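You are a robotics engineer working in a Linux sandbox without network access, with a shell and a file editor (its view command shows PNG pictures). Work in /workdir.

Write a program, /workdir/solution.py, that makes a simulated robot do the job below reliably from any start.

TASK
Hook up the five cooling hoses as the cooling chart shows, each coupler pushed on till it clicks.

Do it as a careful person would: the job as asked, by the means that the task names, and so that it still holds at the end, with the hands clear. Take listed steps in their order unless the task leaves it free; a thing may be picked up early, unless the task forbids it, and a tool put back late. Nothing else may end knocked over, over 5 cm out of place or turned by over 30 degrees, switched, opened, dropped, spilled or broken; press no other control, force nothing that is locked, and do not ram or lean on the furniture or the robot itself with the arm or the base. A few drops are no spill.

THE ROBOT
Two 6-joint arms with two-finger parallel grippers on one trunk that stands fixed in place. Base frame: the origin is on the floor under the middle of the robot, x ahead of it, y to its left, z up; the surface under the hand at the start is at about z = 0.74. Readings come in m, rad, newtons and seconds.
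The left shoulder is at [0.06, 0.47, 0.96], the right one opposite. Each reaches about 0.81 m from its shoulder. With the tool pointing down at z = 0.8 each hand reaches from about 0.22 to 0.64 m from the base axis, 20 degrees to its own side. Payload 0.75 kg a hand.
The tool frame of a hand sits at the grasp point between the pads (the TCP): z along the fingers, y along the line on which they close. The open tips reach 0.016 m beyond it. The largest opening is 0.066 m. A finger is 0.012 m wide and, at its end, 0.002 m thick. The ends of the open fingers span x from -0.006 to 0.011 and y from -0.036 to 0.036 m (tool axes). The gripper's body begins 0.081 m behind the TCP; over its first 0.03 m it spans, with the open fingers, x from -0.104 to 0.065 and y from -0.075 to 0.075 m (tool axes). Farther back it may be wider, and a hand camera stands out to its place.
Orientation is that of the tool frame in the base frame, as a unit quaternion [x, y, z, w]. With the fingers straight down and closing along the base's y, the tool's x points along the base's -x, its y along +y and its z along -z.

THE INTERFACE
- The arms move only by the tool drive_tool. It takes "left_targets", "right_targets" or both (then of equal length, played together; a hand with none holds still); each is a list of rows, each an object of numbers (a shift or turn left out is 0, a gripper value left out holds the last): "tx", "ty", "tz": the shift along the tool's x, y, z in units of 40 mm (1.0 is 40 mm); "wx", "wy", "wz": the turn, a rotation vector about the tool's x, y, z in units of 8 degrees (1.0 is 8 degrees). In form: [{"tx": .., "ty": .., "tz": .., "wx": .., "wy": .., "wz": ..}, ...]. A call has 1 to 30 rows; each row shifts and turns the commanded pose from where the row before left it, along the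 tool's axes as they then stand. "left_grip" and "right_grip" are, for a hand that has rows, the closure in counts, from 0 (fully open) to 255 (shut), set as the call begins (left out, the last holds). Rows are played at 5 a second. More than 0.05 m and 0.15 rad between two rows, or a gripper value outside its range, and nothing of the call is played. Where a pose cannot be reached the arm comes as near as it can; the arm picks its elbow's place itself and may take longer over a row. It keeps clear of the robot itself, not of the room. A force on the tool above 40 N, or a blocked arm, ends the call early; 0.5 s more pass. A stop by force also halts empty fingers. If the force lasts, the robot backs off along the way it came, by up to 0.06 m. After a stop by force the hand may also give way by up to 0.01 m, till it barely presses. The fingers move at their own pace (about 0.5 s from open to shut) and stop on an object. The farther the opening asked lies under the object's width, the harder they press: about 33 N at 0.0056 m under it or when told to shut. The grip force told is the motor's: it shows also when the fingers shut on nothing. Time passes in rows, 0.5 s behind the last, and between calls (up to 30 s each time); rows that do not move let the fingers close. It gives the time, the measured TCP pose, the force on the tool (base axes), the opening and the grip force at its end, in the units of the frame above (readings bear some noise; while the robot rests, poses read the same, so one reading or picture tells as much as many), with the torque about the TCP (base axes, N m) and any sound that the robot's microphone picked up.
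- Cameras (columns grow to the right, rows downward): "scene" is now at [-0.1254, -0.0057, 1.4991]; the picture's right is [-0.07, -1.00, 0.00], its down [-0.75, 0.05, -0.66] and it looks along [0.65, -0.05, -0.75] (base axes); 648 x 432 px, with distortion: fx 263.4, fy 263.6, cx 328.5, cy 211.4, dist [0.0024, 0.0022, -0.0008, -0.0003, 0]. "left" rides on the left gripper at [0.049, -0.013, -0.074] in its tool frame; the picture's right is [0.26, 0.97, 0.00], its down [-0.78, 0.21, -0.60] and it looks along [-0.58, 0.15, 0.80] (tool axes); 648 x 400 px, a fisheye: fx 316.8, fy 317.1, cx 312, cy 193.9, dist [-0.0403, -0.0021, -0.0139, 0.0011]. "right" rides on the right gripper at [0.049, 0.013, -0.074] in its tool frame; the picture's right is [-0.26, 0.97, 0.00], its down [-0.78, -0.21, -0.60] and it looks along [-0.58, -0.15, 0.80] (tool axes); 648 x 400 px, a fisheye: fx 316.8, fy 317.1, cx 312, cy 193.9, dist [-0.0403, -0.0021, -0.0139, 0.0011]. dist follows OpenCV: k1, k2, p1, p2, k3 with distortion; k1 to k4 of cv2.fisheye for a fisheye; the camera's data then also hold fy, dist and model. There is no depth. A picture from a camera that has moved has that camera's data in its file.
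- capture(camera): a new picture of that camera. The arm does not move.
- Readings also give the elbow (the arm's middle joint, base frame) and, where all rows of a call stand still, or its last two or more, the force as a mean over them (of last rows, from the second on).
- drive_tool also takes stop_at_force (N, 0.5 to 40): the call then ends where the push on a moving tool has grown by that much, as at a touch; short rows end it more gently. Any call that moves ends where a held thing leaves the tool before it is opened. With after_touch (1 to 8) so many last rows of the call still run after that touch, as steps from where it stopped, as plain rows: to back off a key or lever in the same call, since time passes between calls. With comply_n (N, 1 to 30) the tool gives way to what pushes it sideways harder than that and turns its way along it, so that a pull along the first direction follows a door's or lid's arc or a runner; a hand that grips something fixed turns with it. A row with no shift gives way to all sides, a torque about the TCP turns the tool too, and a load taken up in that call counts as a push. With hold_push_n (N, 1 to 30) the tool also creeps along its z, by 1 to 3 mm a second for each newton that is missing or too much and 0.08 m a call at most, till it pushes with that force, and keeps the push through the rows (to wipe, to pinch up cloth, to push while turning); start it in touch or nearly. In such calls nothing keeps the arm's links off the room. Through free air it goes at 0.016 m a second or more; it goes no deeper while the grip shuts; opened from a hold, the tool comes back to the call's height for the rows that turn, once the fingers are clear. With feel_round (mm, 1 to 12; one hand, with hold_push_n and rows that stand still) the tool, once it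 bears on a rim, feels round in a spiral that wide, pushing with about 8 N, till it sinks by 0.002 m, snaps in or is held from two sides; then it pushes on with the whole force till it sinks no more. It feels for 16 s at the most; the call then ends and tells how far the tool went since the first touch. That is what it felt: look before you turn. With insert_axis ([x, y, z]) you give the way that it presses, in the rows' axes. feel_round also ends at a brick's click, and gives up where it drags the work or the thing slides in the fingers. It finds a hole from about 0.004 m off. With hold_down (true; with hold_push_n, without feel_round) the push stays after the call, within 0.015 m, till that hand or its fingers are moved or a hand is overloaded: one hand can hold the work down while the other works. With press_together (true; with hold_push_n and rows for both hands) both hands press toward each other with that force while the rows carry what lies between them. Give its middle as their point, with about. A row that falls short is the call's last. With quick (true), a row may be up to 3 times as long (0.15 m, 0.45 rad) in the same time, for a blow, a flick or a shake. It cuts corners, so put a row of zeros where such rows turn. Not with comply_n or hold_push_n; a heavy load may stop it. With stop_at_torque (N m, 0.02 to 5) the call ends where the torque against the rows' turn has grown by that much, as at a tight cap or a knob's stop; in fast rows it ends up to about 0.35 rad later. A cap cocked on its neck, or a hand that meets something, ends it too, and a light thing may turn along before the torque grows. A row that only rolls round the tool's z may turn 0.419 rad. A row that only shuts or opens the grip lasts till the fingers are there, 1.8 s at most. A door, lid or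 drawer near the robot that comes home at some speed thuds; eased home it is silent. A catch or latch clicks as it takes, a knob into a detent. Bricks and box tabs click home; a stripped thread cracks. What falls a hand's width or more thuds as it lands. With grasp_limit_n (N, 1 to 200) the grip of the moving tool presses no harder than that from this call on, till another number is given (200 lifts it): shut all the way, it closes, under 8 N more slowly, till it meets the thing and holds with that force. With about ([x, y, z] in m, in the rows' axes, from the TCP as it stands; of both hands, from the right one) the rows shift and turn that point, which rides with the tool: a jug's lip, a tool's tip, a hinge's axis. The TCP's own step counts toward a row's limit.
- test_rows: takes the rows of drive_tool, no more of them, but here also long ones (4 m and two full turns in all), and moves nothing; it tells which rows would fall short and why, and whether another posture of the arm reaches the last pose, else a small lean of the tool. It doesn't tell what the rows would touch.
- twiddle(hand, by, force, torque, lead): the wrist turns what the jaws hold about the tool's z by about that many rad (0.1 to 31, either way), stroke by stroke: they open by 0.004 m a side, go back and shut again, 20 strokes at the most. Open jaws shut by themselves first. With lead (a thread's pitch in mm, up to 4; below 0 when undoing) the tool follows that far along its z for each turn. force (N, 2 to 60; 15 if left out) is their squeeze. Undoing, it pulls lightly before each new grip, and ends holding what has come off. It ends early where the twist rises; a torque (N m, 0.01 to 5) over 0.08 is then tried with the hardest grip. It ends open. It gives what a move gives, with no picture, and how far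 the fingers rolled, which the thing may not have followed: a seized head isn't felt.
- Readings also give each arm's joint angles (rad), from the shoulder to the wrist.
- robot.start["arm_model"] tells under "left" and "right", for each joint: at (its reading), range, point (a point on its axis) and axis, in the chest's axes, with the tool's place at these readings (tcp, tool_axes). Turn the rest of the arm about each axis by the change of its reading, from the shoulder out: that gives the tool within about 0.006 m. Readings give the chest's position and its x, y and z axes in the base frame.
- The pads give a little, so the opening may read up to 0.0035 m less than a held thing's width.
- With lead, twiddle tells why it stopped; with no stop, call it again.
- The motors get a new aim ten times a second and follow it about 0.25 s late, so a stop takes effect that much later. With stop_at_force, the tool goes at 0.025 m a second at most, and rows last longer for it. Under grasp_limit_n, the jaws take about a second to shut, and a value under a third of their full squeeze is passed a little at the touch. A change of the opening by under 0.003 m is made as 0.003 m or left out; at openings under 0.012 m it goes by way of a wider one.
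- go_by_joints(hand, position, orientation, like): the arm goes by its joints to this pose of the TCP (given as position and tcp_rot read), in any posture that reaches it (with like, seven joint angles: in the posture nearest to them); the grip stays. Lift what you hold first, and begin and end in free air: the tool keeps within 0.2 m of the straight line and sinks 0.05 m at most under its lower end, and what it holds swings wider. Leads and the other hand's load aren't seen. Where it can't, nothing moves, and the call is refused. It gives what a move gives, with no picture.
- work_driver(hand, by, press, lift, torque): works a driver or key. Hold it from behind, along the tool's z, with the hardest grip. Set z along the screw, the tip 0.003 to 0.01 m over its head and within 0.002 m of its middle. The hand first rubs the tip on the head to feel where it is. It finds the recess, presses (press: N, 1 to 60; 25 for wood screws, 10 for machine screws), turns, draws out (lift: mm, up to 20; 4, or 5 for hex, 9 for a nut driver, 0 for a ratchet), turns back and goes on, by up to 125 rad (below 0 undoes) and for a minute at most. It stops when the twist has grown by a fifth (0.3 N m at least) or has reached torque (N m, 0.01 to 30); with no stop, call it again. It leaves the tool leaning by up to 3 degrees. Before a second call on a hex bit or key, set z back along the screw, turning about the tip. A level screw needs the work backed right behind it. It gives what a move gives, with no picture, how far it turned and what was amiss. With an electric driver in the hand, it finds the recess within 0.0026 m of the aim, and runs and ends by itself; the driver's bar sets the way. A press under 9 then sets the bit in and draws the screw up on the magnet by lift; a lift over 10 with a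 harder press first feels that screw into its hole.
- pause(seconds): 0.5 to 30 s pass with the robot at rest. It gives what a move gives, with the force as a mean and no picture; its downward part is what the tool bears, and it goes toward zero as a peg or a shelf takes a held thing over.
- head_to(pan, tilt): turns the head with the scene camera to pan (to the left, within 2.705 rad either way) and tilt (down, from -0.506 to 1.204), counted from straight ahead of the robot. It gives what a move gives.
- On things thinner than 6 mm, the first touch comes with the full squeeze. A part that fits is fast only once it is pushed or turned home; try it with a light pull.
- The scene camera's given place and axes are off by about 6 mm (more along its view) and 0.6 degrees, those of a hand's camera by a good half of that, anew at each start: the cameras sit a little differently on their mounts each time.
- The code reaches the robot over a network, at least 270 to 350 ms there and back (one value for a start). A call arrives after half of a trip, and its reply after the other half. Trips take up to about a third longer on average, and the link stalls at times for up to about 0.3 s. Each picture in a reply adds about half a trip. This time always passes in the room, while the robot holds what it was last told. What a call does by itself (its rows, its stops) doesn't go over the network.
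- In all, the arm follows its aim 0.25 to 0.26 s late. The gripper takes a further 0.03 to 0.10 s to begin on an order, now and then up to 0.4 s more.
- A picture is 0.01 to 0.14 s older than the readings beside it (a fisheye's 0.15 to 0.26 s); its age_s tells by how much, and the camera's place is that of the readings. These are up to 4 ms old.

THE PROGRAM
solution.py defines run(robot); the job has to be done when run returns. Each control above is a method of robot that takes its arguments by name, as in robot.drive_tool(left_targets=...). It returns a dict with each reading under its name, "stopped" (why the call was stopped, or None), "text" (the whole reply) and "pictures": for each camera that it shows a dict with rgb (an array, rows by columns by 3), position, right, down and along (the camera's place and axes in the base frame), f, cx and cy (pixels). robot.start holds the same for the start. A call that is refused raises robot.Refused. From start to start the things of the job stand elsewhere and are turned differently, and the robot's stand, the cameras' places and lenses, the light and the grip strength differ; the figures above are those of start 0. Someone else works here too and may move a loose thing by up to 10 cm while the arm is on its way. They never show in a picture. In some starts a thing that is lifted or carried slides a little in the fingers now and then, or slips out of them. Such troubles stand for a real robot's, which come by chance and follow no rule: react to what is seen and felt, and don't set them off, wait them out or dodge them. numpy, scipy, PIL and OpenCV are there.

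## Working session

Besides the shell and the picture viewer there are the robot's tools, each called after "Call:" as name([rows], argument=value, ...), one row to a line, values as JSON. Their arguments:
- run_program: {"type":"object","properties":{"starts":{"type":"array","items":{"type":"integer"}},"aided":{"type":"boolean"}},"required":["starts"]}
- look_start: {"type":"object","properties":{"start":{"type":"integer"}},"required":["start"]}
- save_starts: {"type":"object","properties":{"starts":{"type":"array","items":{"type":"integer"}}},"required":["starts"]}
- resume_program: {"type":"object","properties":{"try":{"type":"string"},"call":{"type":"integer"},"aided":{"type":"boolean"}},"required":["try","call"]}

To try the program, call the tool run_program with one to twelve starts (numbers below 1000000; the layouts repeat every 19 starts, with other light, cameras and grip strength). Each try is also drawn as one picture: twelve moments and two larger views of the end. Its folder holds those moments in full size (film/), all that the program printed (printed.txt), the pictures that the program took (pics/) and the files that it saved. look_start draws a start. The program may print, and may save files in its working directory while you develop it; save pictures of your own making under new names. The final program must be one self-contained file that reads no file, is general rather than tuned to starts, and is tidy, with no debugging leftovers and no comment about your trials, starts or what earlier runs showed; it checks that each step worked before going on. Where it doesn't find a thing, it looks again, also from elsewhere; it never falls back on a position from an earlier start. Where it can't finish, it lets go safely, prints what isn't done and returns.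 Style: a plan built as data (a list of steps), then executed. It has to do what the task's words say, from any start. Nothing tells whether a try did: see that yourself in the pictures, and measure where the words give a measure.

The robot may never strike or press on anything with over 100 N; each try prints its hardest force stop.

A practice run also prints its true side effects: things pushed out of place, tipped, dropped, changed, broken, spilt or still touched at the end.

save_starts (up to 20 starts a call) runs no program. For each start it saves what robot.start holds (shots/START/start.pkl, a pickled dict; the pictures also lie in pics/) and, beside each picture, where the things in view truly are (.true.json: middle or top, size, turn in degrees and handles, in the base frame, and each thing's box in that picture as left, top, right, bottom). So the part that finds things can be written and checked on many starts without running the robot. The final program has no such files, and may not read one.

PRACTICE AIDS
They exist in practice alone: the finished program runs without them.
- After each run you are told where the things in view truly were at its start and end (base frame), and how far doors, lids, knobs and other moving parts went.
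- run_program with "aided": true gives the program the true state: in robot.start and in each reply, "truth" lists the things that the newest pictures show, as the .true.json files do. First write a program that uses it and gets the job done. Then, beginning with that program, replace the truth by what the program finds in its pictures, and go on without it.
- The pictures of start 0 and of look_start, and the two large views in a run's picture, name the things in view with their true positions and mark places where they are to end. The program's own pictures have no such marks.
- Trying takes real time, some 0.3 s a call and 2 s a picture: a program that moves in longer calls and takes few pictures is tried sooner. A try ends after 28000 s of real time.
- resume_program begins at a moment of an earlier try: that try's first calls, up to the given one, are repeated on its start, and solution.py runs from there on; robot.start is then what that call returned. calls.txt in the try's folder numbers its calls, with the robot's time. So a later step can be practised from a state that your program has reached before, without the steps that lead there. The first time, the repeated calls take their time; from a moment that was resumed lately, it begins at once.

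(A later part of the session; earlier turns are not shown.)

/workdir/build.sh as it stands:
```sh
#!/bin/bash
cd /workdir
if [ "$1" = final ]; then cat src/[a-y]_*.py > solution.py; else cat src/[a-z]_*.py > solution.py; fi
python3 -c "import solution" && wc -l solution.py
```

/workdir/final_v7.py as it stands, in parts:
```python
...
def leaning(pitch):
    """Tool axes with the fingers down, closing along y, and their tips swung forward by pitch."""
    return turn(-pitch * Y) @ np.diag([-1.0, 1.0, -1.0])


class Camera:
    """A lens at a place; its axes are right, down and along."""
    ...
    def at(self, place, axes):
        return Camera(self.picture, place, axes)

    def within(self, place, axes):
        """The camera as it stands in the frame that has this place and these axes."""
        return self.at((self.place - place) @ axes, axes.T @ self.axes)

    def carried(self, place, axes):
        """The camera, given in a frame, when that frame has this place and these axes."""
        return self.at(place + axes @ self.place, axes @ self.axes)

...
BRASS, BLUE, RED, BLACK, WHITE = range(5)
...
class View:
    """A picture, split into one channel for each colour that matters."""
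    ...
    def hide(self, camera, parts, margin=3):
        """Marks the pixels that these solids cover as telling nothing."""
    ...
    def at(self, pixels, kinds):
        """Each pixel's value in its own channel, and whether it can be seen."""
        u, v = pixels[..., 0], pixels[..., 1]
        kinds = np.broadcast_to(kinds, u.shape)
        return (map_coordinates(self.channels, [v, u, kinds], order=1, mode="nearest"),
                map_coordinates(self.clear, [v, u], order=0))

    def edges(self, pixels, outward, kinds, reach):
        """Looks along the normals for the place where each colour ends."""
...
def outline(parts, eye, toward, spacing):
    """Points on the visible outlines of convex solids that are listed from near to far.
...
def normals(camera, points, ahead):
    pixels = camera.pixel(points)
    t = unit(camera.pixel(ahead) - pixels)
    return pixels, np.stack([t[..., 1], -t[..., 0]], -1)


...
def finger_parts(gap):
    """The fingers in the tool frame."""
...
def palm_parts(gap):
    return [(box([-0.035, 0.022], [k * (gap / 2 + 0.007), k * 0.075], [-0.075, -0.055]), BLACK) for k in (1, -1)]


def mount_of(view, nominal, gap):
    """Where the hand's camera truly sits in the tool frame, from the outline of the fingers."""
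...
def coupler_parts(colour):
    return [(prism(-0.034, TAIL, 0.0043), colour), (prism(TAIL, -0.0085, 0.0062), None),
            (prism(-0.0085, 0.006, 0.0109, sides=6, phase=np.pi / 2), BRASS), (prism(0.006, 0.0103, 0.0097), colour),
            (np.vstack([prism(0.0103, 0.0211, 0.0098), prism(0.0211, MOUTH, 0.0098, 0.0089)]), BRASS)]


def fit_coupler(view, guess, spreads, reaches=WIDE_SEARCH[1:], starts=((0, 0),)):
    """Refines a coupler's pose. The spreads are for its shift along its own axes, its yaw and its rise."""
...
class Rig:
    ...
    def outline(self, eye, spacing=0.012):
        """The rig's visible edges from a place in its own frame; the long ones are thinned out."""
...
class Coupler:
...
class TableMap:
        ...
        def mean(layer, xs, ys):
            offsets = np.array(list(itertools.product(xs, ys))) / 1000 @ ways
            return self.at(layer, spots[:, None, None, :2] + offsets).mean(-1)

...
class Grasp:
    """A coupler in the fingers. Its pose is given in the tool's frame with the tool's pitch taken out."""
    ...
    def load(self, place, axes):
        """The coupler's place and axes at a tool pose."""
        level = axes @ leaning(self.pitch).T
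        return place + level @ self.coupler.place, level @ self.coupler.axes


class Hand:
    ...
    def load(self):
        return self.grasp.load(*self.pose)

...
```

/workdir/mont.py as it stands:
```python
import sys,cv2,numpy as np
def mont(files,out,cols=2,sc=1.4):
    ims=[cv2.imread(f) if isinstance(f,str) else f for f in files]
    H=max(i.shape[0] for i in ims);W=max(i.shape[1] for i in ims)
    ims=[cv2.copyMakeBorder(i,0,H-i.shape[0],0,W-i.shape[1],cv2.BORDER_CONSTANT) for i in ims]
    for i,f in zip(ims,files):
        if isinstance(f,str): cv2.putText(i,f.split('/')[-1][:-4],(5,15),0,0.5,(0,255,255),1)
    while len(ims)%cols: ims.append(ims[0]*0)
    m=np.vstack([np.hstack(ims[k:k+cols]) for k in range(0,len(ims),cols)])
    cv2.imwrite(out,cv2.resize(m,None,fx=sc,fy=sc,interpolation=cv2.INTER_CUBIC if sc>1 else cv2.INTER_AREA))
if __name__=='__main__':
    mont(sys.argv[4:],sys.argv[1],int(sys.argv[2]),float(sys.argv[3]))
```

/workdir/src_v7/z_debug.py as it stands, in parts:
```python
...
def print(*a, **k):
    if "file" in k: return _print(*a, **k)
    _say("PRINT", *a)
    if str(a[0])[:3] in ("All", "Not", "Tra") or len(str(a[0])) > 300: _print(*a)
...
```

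View /workdir/v/end036.png

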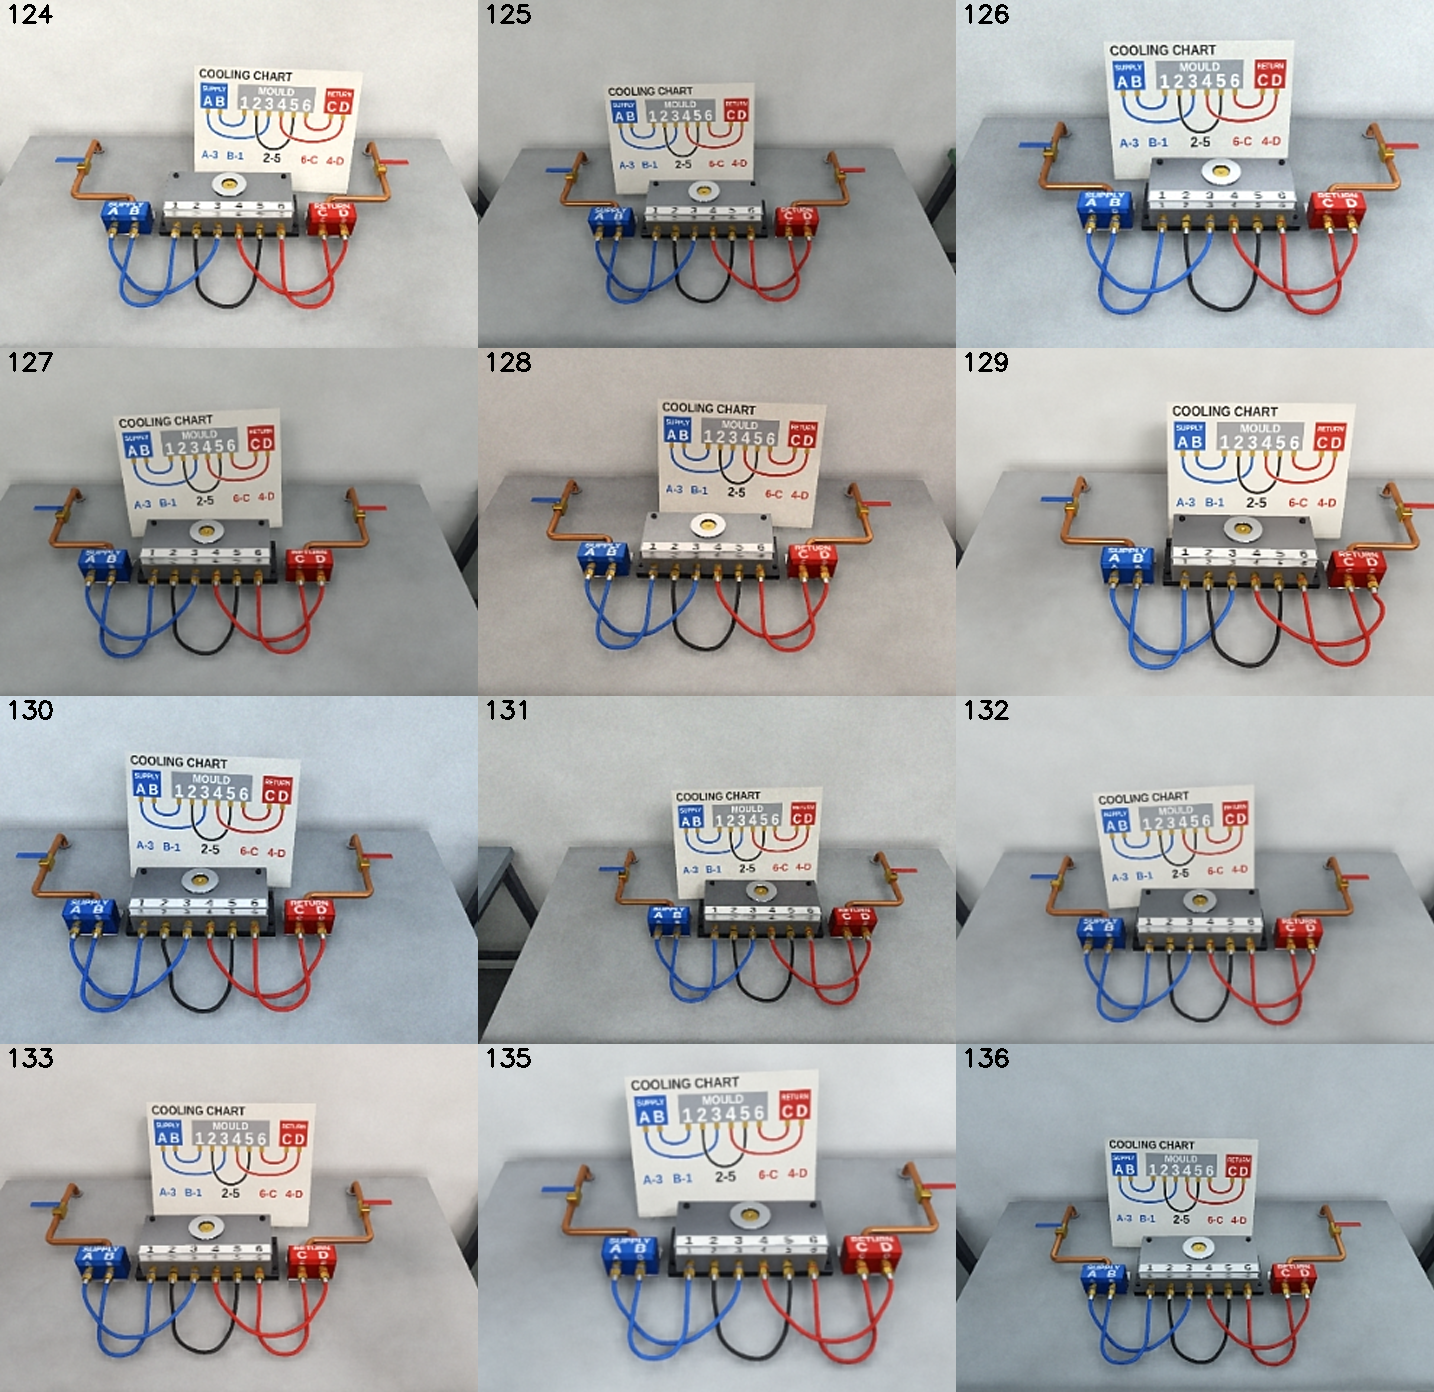

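```bash
cd /workdir; P=runs/036_start135/pics; python3 mont.py v/m.png 2 1 $P/411_right.png $P/435_scene.png $P/439_right.png $P/445_right.png $P/447_right.png $P/457_right.png; sed -n 355,425p runs/036_start135/calls.txt | tr '\n' ';'
```

```text
355 723.1 s capture;356 724.7 s drive_tool;357 726.0 s drive_tool;358 727.5 s drive_tool;359 729.7 s drive_tool;360 735.2 s drive_tool;361 740.7 s drive_tool;362 742.6 s pause;363 749.5 s drive_tool;364 751.2 s drive_tool;365 752.7 s drive_tool;366 753.0 s capture;367 756.0 s drive_tool;368 756.3 s capture;369 758.8 s drive_tool;370 760.0 s drive_tool;371 761.1 s drive_tool;372 762.4 s drive_tool;373 763.7 s drive_tool;374 765.2 s drive_tool;375 766.8 s drive_tool;376 768.2 s drive_tool;377 769.7 s drive_tool;378 771.2 s drive_tool;379 774.3 s drive_tool;380 777.4 s drive_tool;381 780.5 s drive_tool;382 783.7 s drive_tool;383 785.4 s drive_tool;384 786.9 s drive_tool;385 788.4 s drive_tool;386 790.1 s drive_tool;387 791.5 s drive_tool;388 793.0 s drive_tool;389 794.7 s drive_tool;390 797.0 s go_by_joints;391 797.4 s capture;392 802.9 s drive_tool;393 803.3 s capture;394 805.2 s drive_tool;395 805.5 s capture;396 807.8 s drive_tool;397 809.1 s drive_tool;398 810.6 s drive_tool;399 812.9 s drive_tool;400 815.7 s drive_tool;401 816.1 s capture;402 818.8 s drive_tool;403 819.2 s capture;404 820.6 s drive_tool;405 821.0 s capture;406 822.5 s drive_tool;407 822.8 s capture;408 824.2 s drive_tool;409 824.6 s capture;410 826.0 s drive_tool;411 826.3 s capture;412 827.7 s drive_tool;413 828.0 s capture;414 829.6 s drive_tool;415 831.5 s drive_tool;416 833.0 s drive_tool;417 834.5 s drive_tool;418 836.0 s drive_tool;419 837.7 s drive_tool;420 839.5 s drive_tool;421 841.8 s go_by_joints;422 842.1 s capture;423 847.5 s drive_tool;424 847.9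 s capture;425 849.7 s drive_tool;
```

View /workdir/v/m.png

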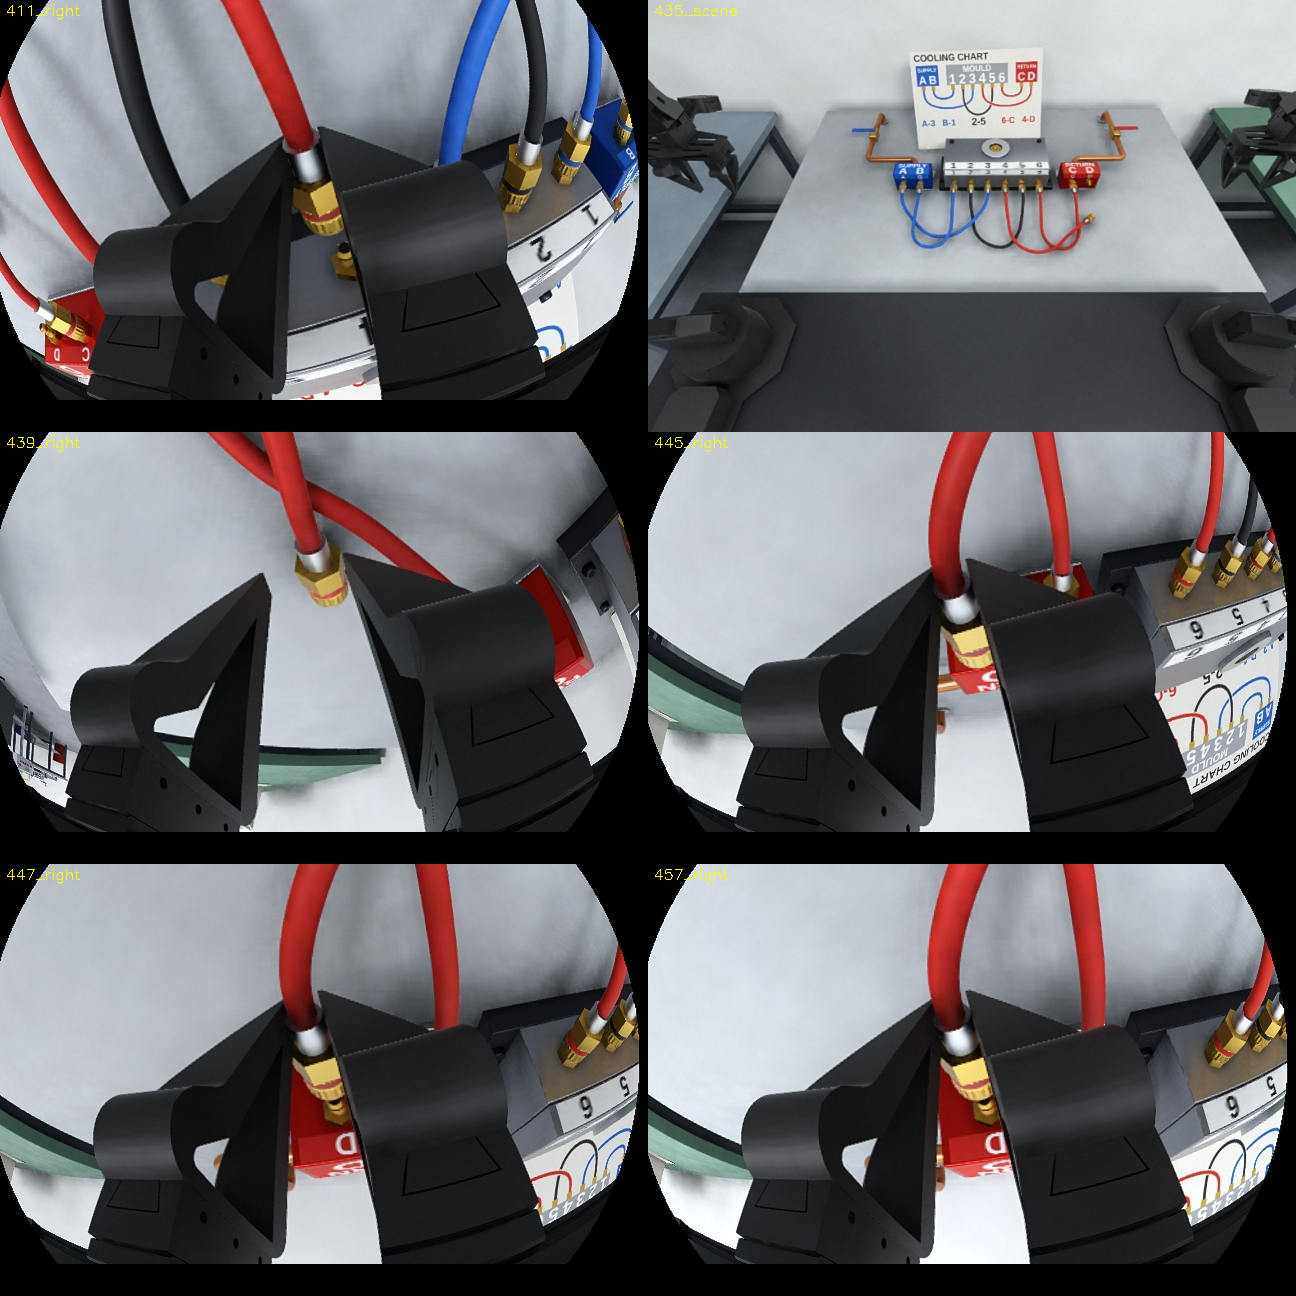

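```bash
cd /workdir; ls runs/036_start135/pics | head -30 | tr '\n' ' '; cat runs/036_start135/pics/447_right.json; echo; cat kp.py | head -40; cat src/z_debug.py
```

```text
000_left.json 000_left.png 000_right.json 000_right.png 000_scene.json 000_scene.png 005_scene.json 005_scene.png 009_left.json 009_left.png 013_left.json 013_left.png 019_right.json 019_right.png 023_right.json 023_right.png 027_scene.json 027_scene.png 030_left.json 030_left.png 032_left.json 032_left.png 057_scene.json 057_scene.png 060_right.json 060_right.png 062_right.json 062_right.png 086_scene.json 086_scene.png {"position": [0.4017, -0.3114, 0.8357], "right": [0.193, 0.9783, 0.0761], "down": [0.4739, -0.1609, 0.8658], "along": [0.8592, -0.1311, -0.4946], "f": 316.8, "cx": 312.0, "cy": 193.9, "fy": 317.1, "dist": [-0.0403, -0.0021, -0.0139, 0.0011], "model": "fisheye", "age_s": 0.235}
import glob,pickle,cv2,numpy as np
from plans import keep
def kview(k):
    pic=dict(k['pic']);pic['rgb']=cv2.imdecode(pic['rgb'],1);v=View(pic);v.camera=v.camera.at(*k['eye'])
    v.clear=np.unpackbits(k['clear'])[:v.clear.size].reshape(v.clear.shape).astype(np.float32);return v
def krig(k):
    r=Rig(*k['rig'][:2]);r.taken=dict(k['rig'][2]);return r


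# ---- development only
import pickle, os, traceback, time
np.set_printoptions(suppress=True, linewidth=200, precision=4)
_D = dict(n=0, t=0.0, log=[], pics=0, truth=None, calls=0)
def _say(*a):
    with open("dbg.txt", "a") as f: print(f"[{_D['calls']} {_D['t']:.0f}s p{_D['pics']}]", *a, file=f)
def _mm(v): return (np.asarray(v) * 1000).round(1).tolist()
def _dg(v): return np.degrees(v).round(1).tolist()
def _c(c): return c if not isinstance(c, Coupler) else f"{'?brk'[c.colour]}{_mm(c.place)} yaw{_dg(c.yaw)} rise{_dg(c.rise)} roll{_dg(c.roll)} s{c.score:.2f}"
class _Robot:
    def __init__(s, r): s.r = r; s.start = r.start; s.Refused = r.Refused
    def __getattr__(s, name):
        def call(**kw):
            r = getattr(s.r, name)(**kw); _D["calls"] += 1
            _D["t"] = r.get("time_s", _D["t"]); _D["last"] = r
            if name == "capture": _D["pics"] += 1
            if r.get("truth"): _D["truth"] = r["truth"]
            if r.get("stopped"): _say("STOPPED", r["stopped"])
            if r.get("heard"): _say("HEARD", r["heard"])
            return r
        return call
def _wrap(owner, name, after=None, before=None):
    f = owner[name] if isinstance(owner, dict) else getattr(owner, name)
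    def g(*a, **k):
        if before: before(*a, **k)
        try: r = f(*a, **k)
        except Trouble as e:
            _say("TROUBLE in", name, e); raise
        if after: after(r, *a, **k)
        return r
    owner.__setitem__(name, g) if isinstance(owner, dict) else setattr(owner, name, g)
def _overlay(view, camera, ol, name):
    im = cv2.resize(np.asarray(view.camera.picture["rgb"])[..., ::-1].copy(), None, fx=2, fy=2, interpolation=cv2.INTER_CUBIC)
    px, n = normals(camera, ol[0], ol[1]); off, st, cl = view.edges(px, n, ol[2], 2.5)
    for p, o, s, c in zip(px, off, st, cl):
        if np.abs(p).max() < 2000: cv2.circle(im, tuple(np.round(((p + .5) * 2 - .5) * 8).astype(int).tolist()), 10, (255, 255, 0) if not c else (0, 255, 0) if s > .5 and abs(o) < 1.2 else (255, 0, 255), -1, cv2.LINE_AA, 3)
    cv2.imwrite(f"d{_D['pics']:03d}_{name}.jpg", im)
def _keep(name, view, **k):
    pic = dict(view.camera.picture); pic["rgb"] = cv2.imencode(".png", np.asarray(pic["rgb"]))[1]
    with open("keep.pkl", "ab") as f: pickle.dump(dict(name=name, n=_D["pics"], pic=pic, eye=(view.camera.place, view.camera.axes), clear=np.packbits(view.clear > 0), truth=_D["last"].get("truth"), **k), f)
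def _fc(r, view, guess, *a, **k):
    eye = view.camera; cam = eye.at(r.axes.T @ (eye.place - r.place), r.axes.T @ eye.axes)
    _overlay(view, cam, outline(sorted(coupler_parts(r.colour), key=lambda p: abs(p[0][:, 0].mean() - cam.place[0])), cam.place, -cam.place, .012), "c")
    _keep("coupler", view, guess=vars(guess), found=vars(r)); _say("  fit", _c(r))
def _fh(r, view, rig, place, *a):
    eye = view.camera; T = turn(r.x[3:]); cam = rig.seen_by(eye.at(place + r.x[:3] + T @ (eye.place - place), T @ eye.axes))
    _overlay(view, cam, rig.outline(cam.place), "r"); _keep("rig", view, rig=(rig.place, rig.yaw, dict(rig.taken)), place=place, x=r.x)
    _say("  rig", _mm(r.x[:3]), _dg(r.x[3:]), round(r.share(), 2))
def _drawplan(P, hoses, sc=1.2):
    m = np.clip(P.maps[..., [1, 0, 2]] + P.maps[..., [0]] * [0, 0, 1] + P.maps[..., [3]] * .6 + ~P.clear[..., None] * .15, 0, 1)
    im = cv2.resize((m[::-1, ::-1] * 255).astype(np.uint8), None, fx=sc, fy=sc); H, W = P.clear.shape
    f = lambda p: np.round((np.array([W, H]) - .5 - ((np.asarray(p)[..., :2] - P.low) / CELL)[..., ::-1]) * sc - .5).astype(np.int32)
    for h in hoses:
        if h.path is not None: cv2.polylines(im, [f(h.path)], False, (0, 255, 0), 1)
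        for e in h.ends:
            if isinstance(e, Coupler): cv2.arrowedLine(im, tuple(f(e.point(TAIL)).tolist()), tuple(f(e.point(.03)).tolist()), (255, 0, 255), 1)
    return im
def _e(e): return e if not isinstance(e, Coupler) else (*(e.place[:2] * 1000).round().astype(int).tolist(), int(np.degrees(e.yaw)))
def _hs(hoses): return " ".join(f"{'?brk'[h.colour]}{[_e(e) for e in h.ends]}{'' if h.doubt < .01 else round(float(h.doubt), 2)}".replace(" ", "") for h in hoses)
def _planner(r, p, *a):
    table, hoses = p.table, p.hoses
    cv2.imwrite(f"d{_D['pics']:03d}_plan.jpg", _drawplan(table, hoses))
    _say("survey", _hs(hoses))
def _ms(m): return f"{m.cost:.1f} {m.hand and m.hand.side} " + " ".join(f"{s[0]}:{','.join(str(round(np.degrees(a)) if isinstance(a, float) else _e(a)) for a in s[1:] if isinstance(a, (Coupler, str, float)))}".replace(" ", "") for s in m.steps)
def _hide(rig, view):
    if not view.camera.fisheye: _keep("scene", view, rig=(rig.place, rig.yaw, dict(rig.taken)), hands=[(h.shift, h.twist) for h in _D["job"].hands])
def _miss(h, pose): return _mm(h.pose[0] - pose[0]), _dg(turn_of(h.pose[1] @ pose[1].T))
_G = globals()
_wrap(_G, "fit_coupler", _fc); _wrap(_G, "fit_hand", _fh)
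_wrap(_G, "mount_of", lambda r, v, n, g: _say("mount", _mm(r[0].place - n.place), round(r[1], 2)))
_wrap(Rig, "hide_in", before=_hide)
_wrap(Rig, "recount", lambda r, g, v: set(g.clicked) - set(g.taken) and _say("EMPTY", set(g.clicked) - set(g.taken)))
_wrap(Planner, "__init__", _planner)
_wrap(Planner, "next_move", lambda r, p: _say("MOVE", len(p.shifts), _ms(r)))
_wrap(Job, "read_chart", lambda r, j: (_D.update(job=j), _say("rig", j.rig.place, _dg(j.rig.yaw), j.chart)))
_wrap(Job, "shift", before=lambda j, h, c, p, by: _say("SHIFT", _mm(by @ frame(c.yaw))))
_wrap(Job, "pick", lambda r, j, h, *a: _say("picked gap", h.gap))
for _n in ("lift", "let_down", "put_down", "release", "shift"): _wrap(Job, _n, before=lambda *a, _n=_n: _say("  " + _n))
_wrap(Job, "plug", before=lambda j, h, p: _say("PLUG", p, h.side, np.round(port_roll(h, h.grasp, j.rig, p), 2), "lever", round(abs(j.rig.port(p)[1] - h.arm.shoulder[1]), 3)))
_wrap(Job, "push_on", lambda r, *a: _say("pushed", r), lambda j, h, root, *a: _D.update(root=root, rig=j.rig))
_wrap(Hand, "move", lambda r, h, *p, **k: _say("    move", *_miss(h, p[-1]), h.gap, _mm(h.trim)))
_wrap(Hand, "grip", lambda r, h, c: _say("    grip", c, h.gap))
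_wrap(Hand, "press", lambda r, h, p, f: _say("    press" if r else "    press OVER", round(f[0]), _mm((h.load[0] - _D["root"]) @ _D["rig"].axes), _miss(h, p)[1], _D["last"][h.side + "_wrist_force"], h.gap, f[1:].round()))
_print = print
def print(*a, **k):
    if "file" in k: return _print(*a, **k)
    _say("PRINT", *a)
    if str(a[0])[:3] in ("All", "Not", "Tra") or len(str(a[0])) > 300: _print(*a)
_run = run
def run(robot):
    t = time.process_time()
    try: _run(_Robot(robot))
    except Exception:
        _say(traceback.format_exc()); print(traceback.format_exc()[-600:])
    _say("end, cpu", round(time.process_time() - t))
```

```bash
cd /workdir; cat > t_135.py <<'E'
import json,glob,pickle,sys
import final_v7 as S
from final_v7 import *
from PIL import Image
np.set_printoptions(suppress=True,precision=4,linewidth=200)
def pic(n,d='runs/036_start135/pics/'):
    p=json.load(open(d+n+'.json'));p['rgb']=np.array(Image.open(d+n+'.png').convert('RGB'));return p
nominal=Camera(pic('019_right')).at(np.array([0.049,0.013,-0.074]),Rotation.from_matrix(np.array([[-0.26,0.97,0],[-0.78,-0.21,-0.6],[-0.58,-0.15,0.8]]).T).as_matrix())
for gap in (0.034,0.035,0.036):
    m,s=mount_of(View(pic('019_right')),nominal,gap);print(gap,m.place,s)
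m,s=mount_of(View(pic('019_right')),nominal,0.035)
tiles=[]
for n in ('411_right','445_right','447_right','457_right','482_right'):
  for pitch in np.radians([20]):
    v=View(pic(n));v.hide(m,finger_parts(0.0107)+palm_parts(0.0107))
    v.camera=v.camera.at(m.place,m.axes).carried(np.zeros(3),leaning(pitch))
    g=Grasp(Coupler(RED,np.zeros(3),0.),pitch)
    f=fit_coupler(v,g.coupler,(0.003,0.0006,0.003,0.02,0.12),starts=((0,0),(0,-0.15),(0,0.15)))
    print(n,f)
    im=cv2.resize(np.asarray(v.camera.picture['rgb'])[...,::-1].copy(),None,fx=4,fy=4,interpolation=cv2.INTER_CUBIC)
    cam=v.camera.within(f.place,f.axes)
    ol=outline(sorted(coupler_parts(RED),key=lambda p:abs(p[0][:,0].mean()-cam.place[0])),cam.place,-cam.place,.008)
    px,nr=normals(cam,ol[0],ol[1]);off,st,cl=v.edges(px,nr,ol[2],3)
    for p,o,s,c in zip(px,off,st,cl):
        cv2.circle(im,tuple(np.round((p+.5)*4-.5).astype(int).tolist()),2,(255,255,0) if not c else (0,255,0) if s>.5 and abs(o)<1.2 else (255,0,255),-1)
    ch=cv2.resize((np.repeat(v.channels[...,:1],3,2)*255).astype(np.uint8),None,fx=4,fy=4)
    tiles.append(np.vstack([im[480:1100,1080:1460],ch[480:1100,1080:1460]]))
cv2.imwrite('v/m.png',cv2.resize(np.hstack(tiles),None,fx=.8,fy=.8))
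E
python3 t_135.py
```

```text
0.034 [ 0.0516  0.015  -0.0776] 0.7979542691605208
0.035 [ 0.0531  0.0154 -0.0809] 0.8774249610971999
0.036 [ 0.0546  0.0159 -0.0845] 0.7902151960589642
411_right Coupler(colour=2, place=array([ 0.0181, -0.0005, -0.0107]), yaw=np.float64(-0.008128876806906656), score=np.float64(0.8873671064338421), rise=np.float64(0.09407254427885642), roll=np.float64(0.6124345586022656))
445_right Coupler(colour=2, place=array([ 0.0202, -0.0001, -0.0092]), yaw=np.float64(-0.0022471350286848543), score=np.float64(0.5553332053235744), rise=np.float64(-0.01437274957440332), roll=np.float64(0.5107602049486674))
447_right Coupler(colour=2, place=array([ 0.02  , -0.0002, -0.0094]), yaw=np.float64(-0.012524958491624811), score=np.float64(0.5550521755119947), rise=np.float64(-0.03129220757435022), roll=np.float64(0.03719177569507855))
457_right Coupler(colour=2, place=array([ 0.02  , -0.0003, -0.0094]), yaw=np.float64(-0.01400646966338191), score=np.float64(0.5508895863414386), rise=np.float64(-0.02832033713574007), roll=np.float64(0.3814926599739969))
482_right Coupler(colour=2, place=array([ 0.0196, -0.0002, -0.01  ]), yaw=np.float64(0.0010056071927909225), score=np.float64(0.6671319080246778), rise=np.float64(0.036814014932265264), roll=np.float64(-0.06547420542465428))
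```

View /workdir/v/m.png

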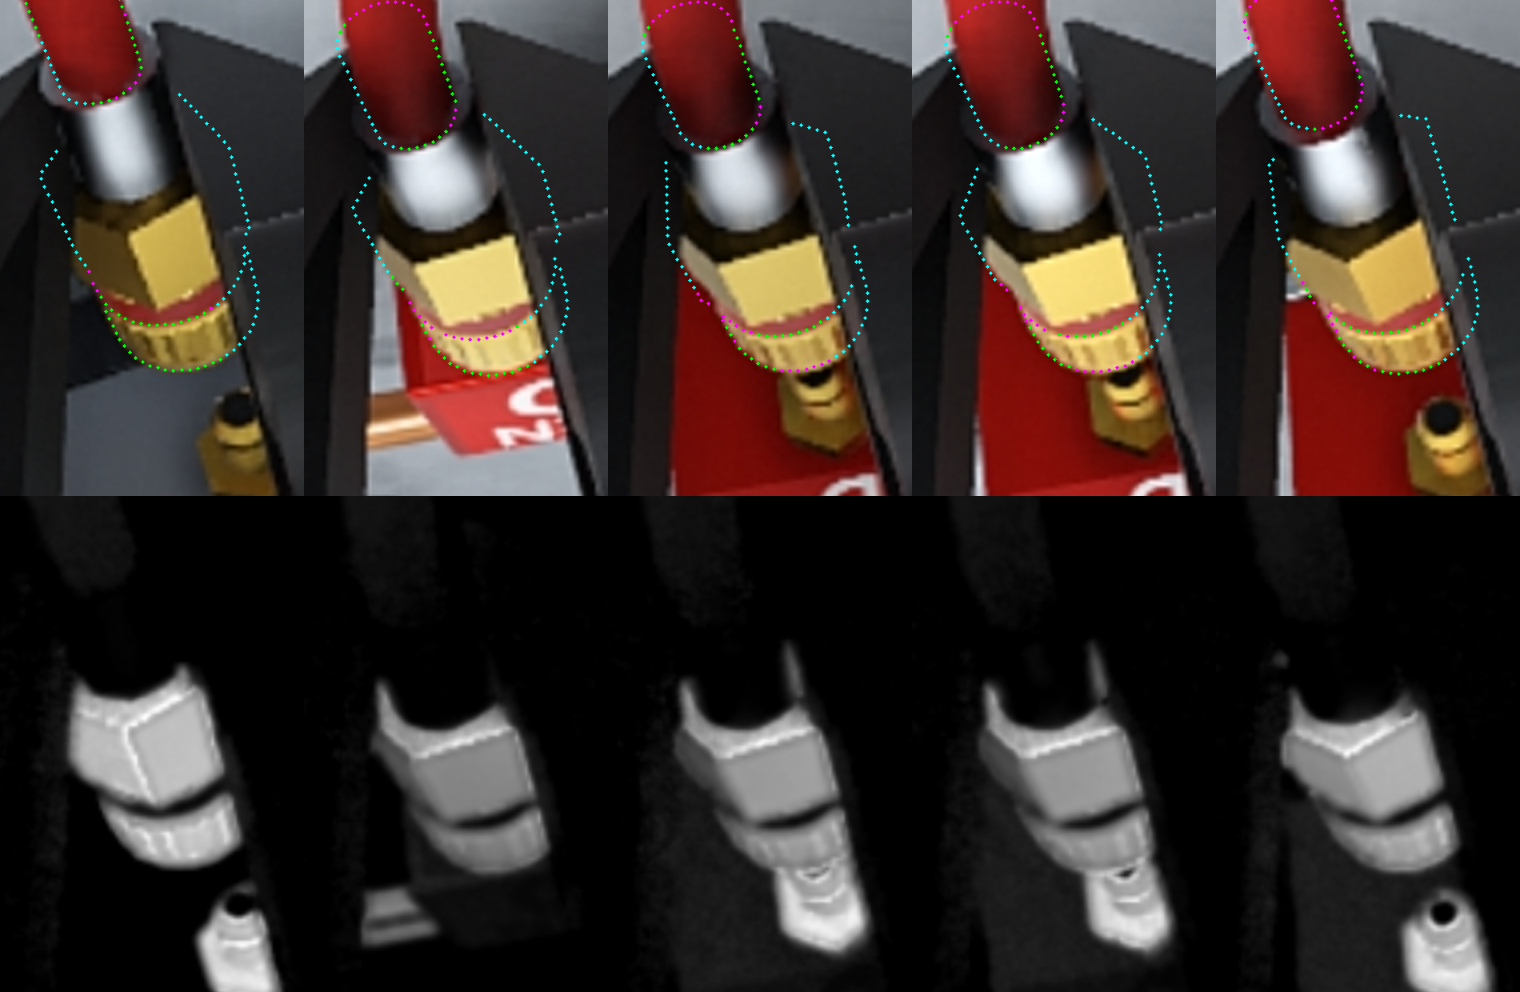

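```bash
cd /workdir
./build.sh
```

```text
1878 solution.py
```

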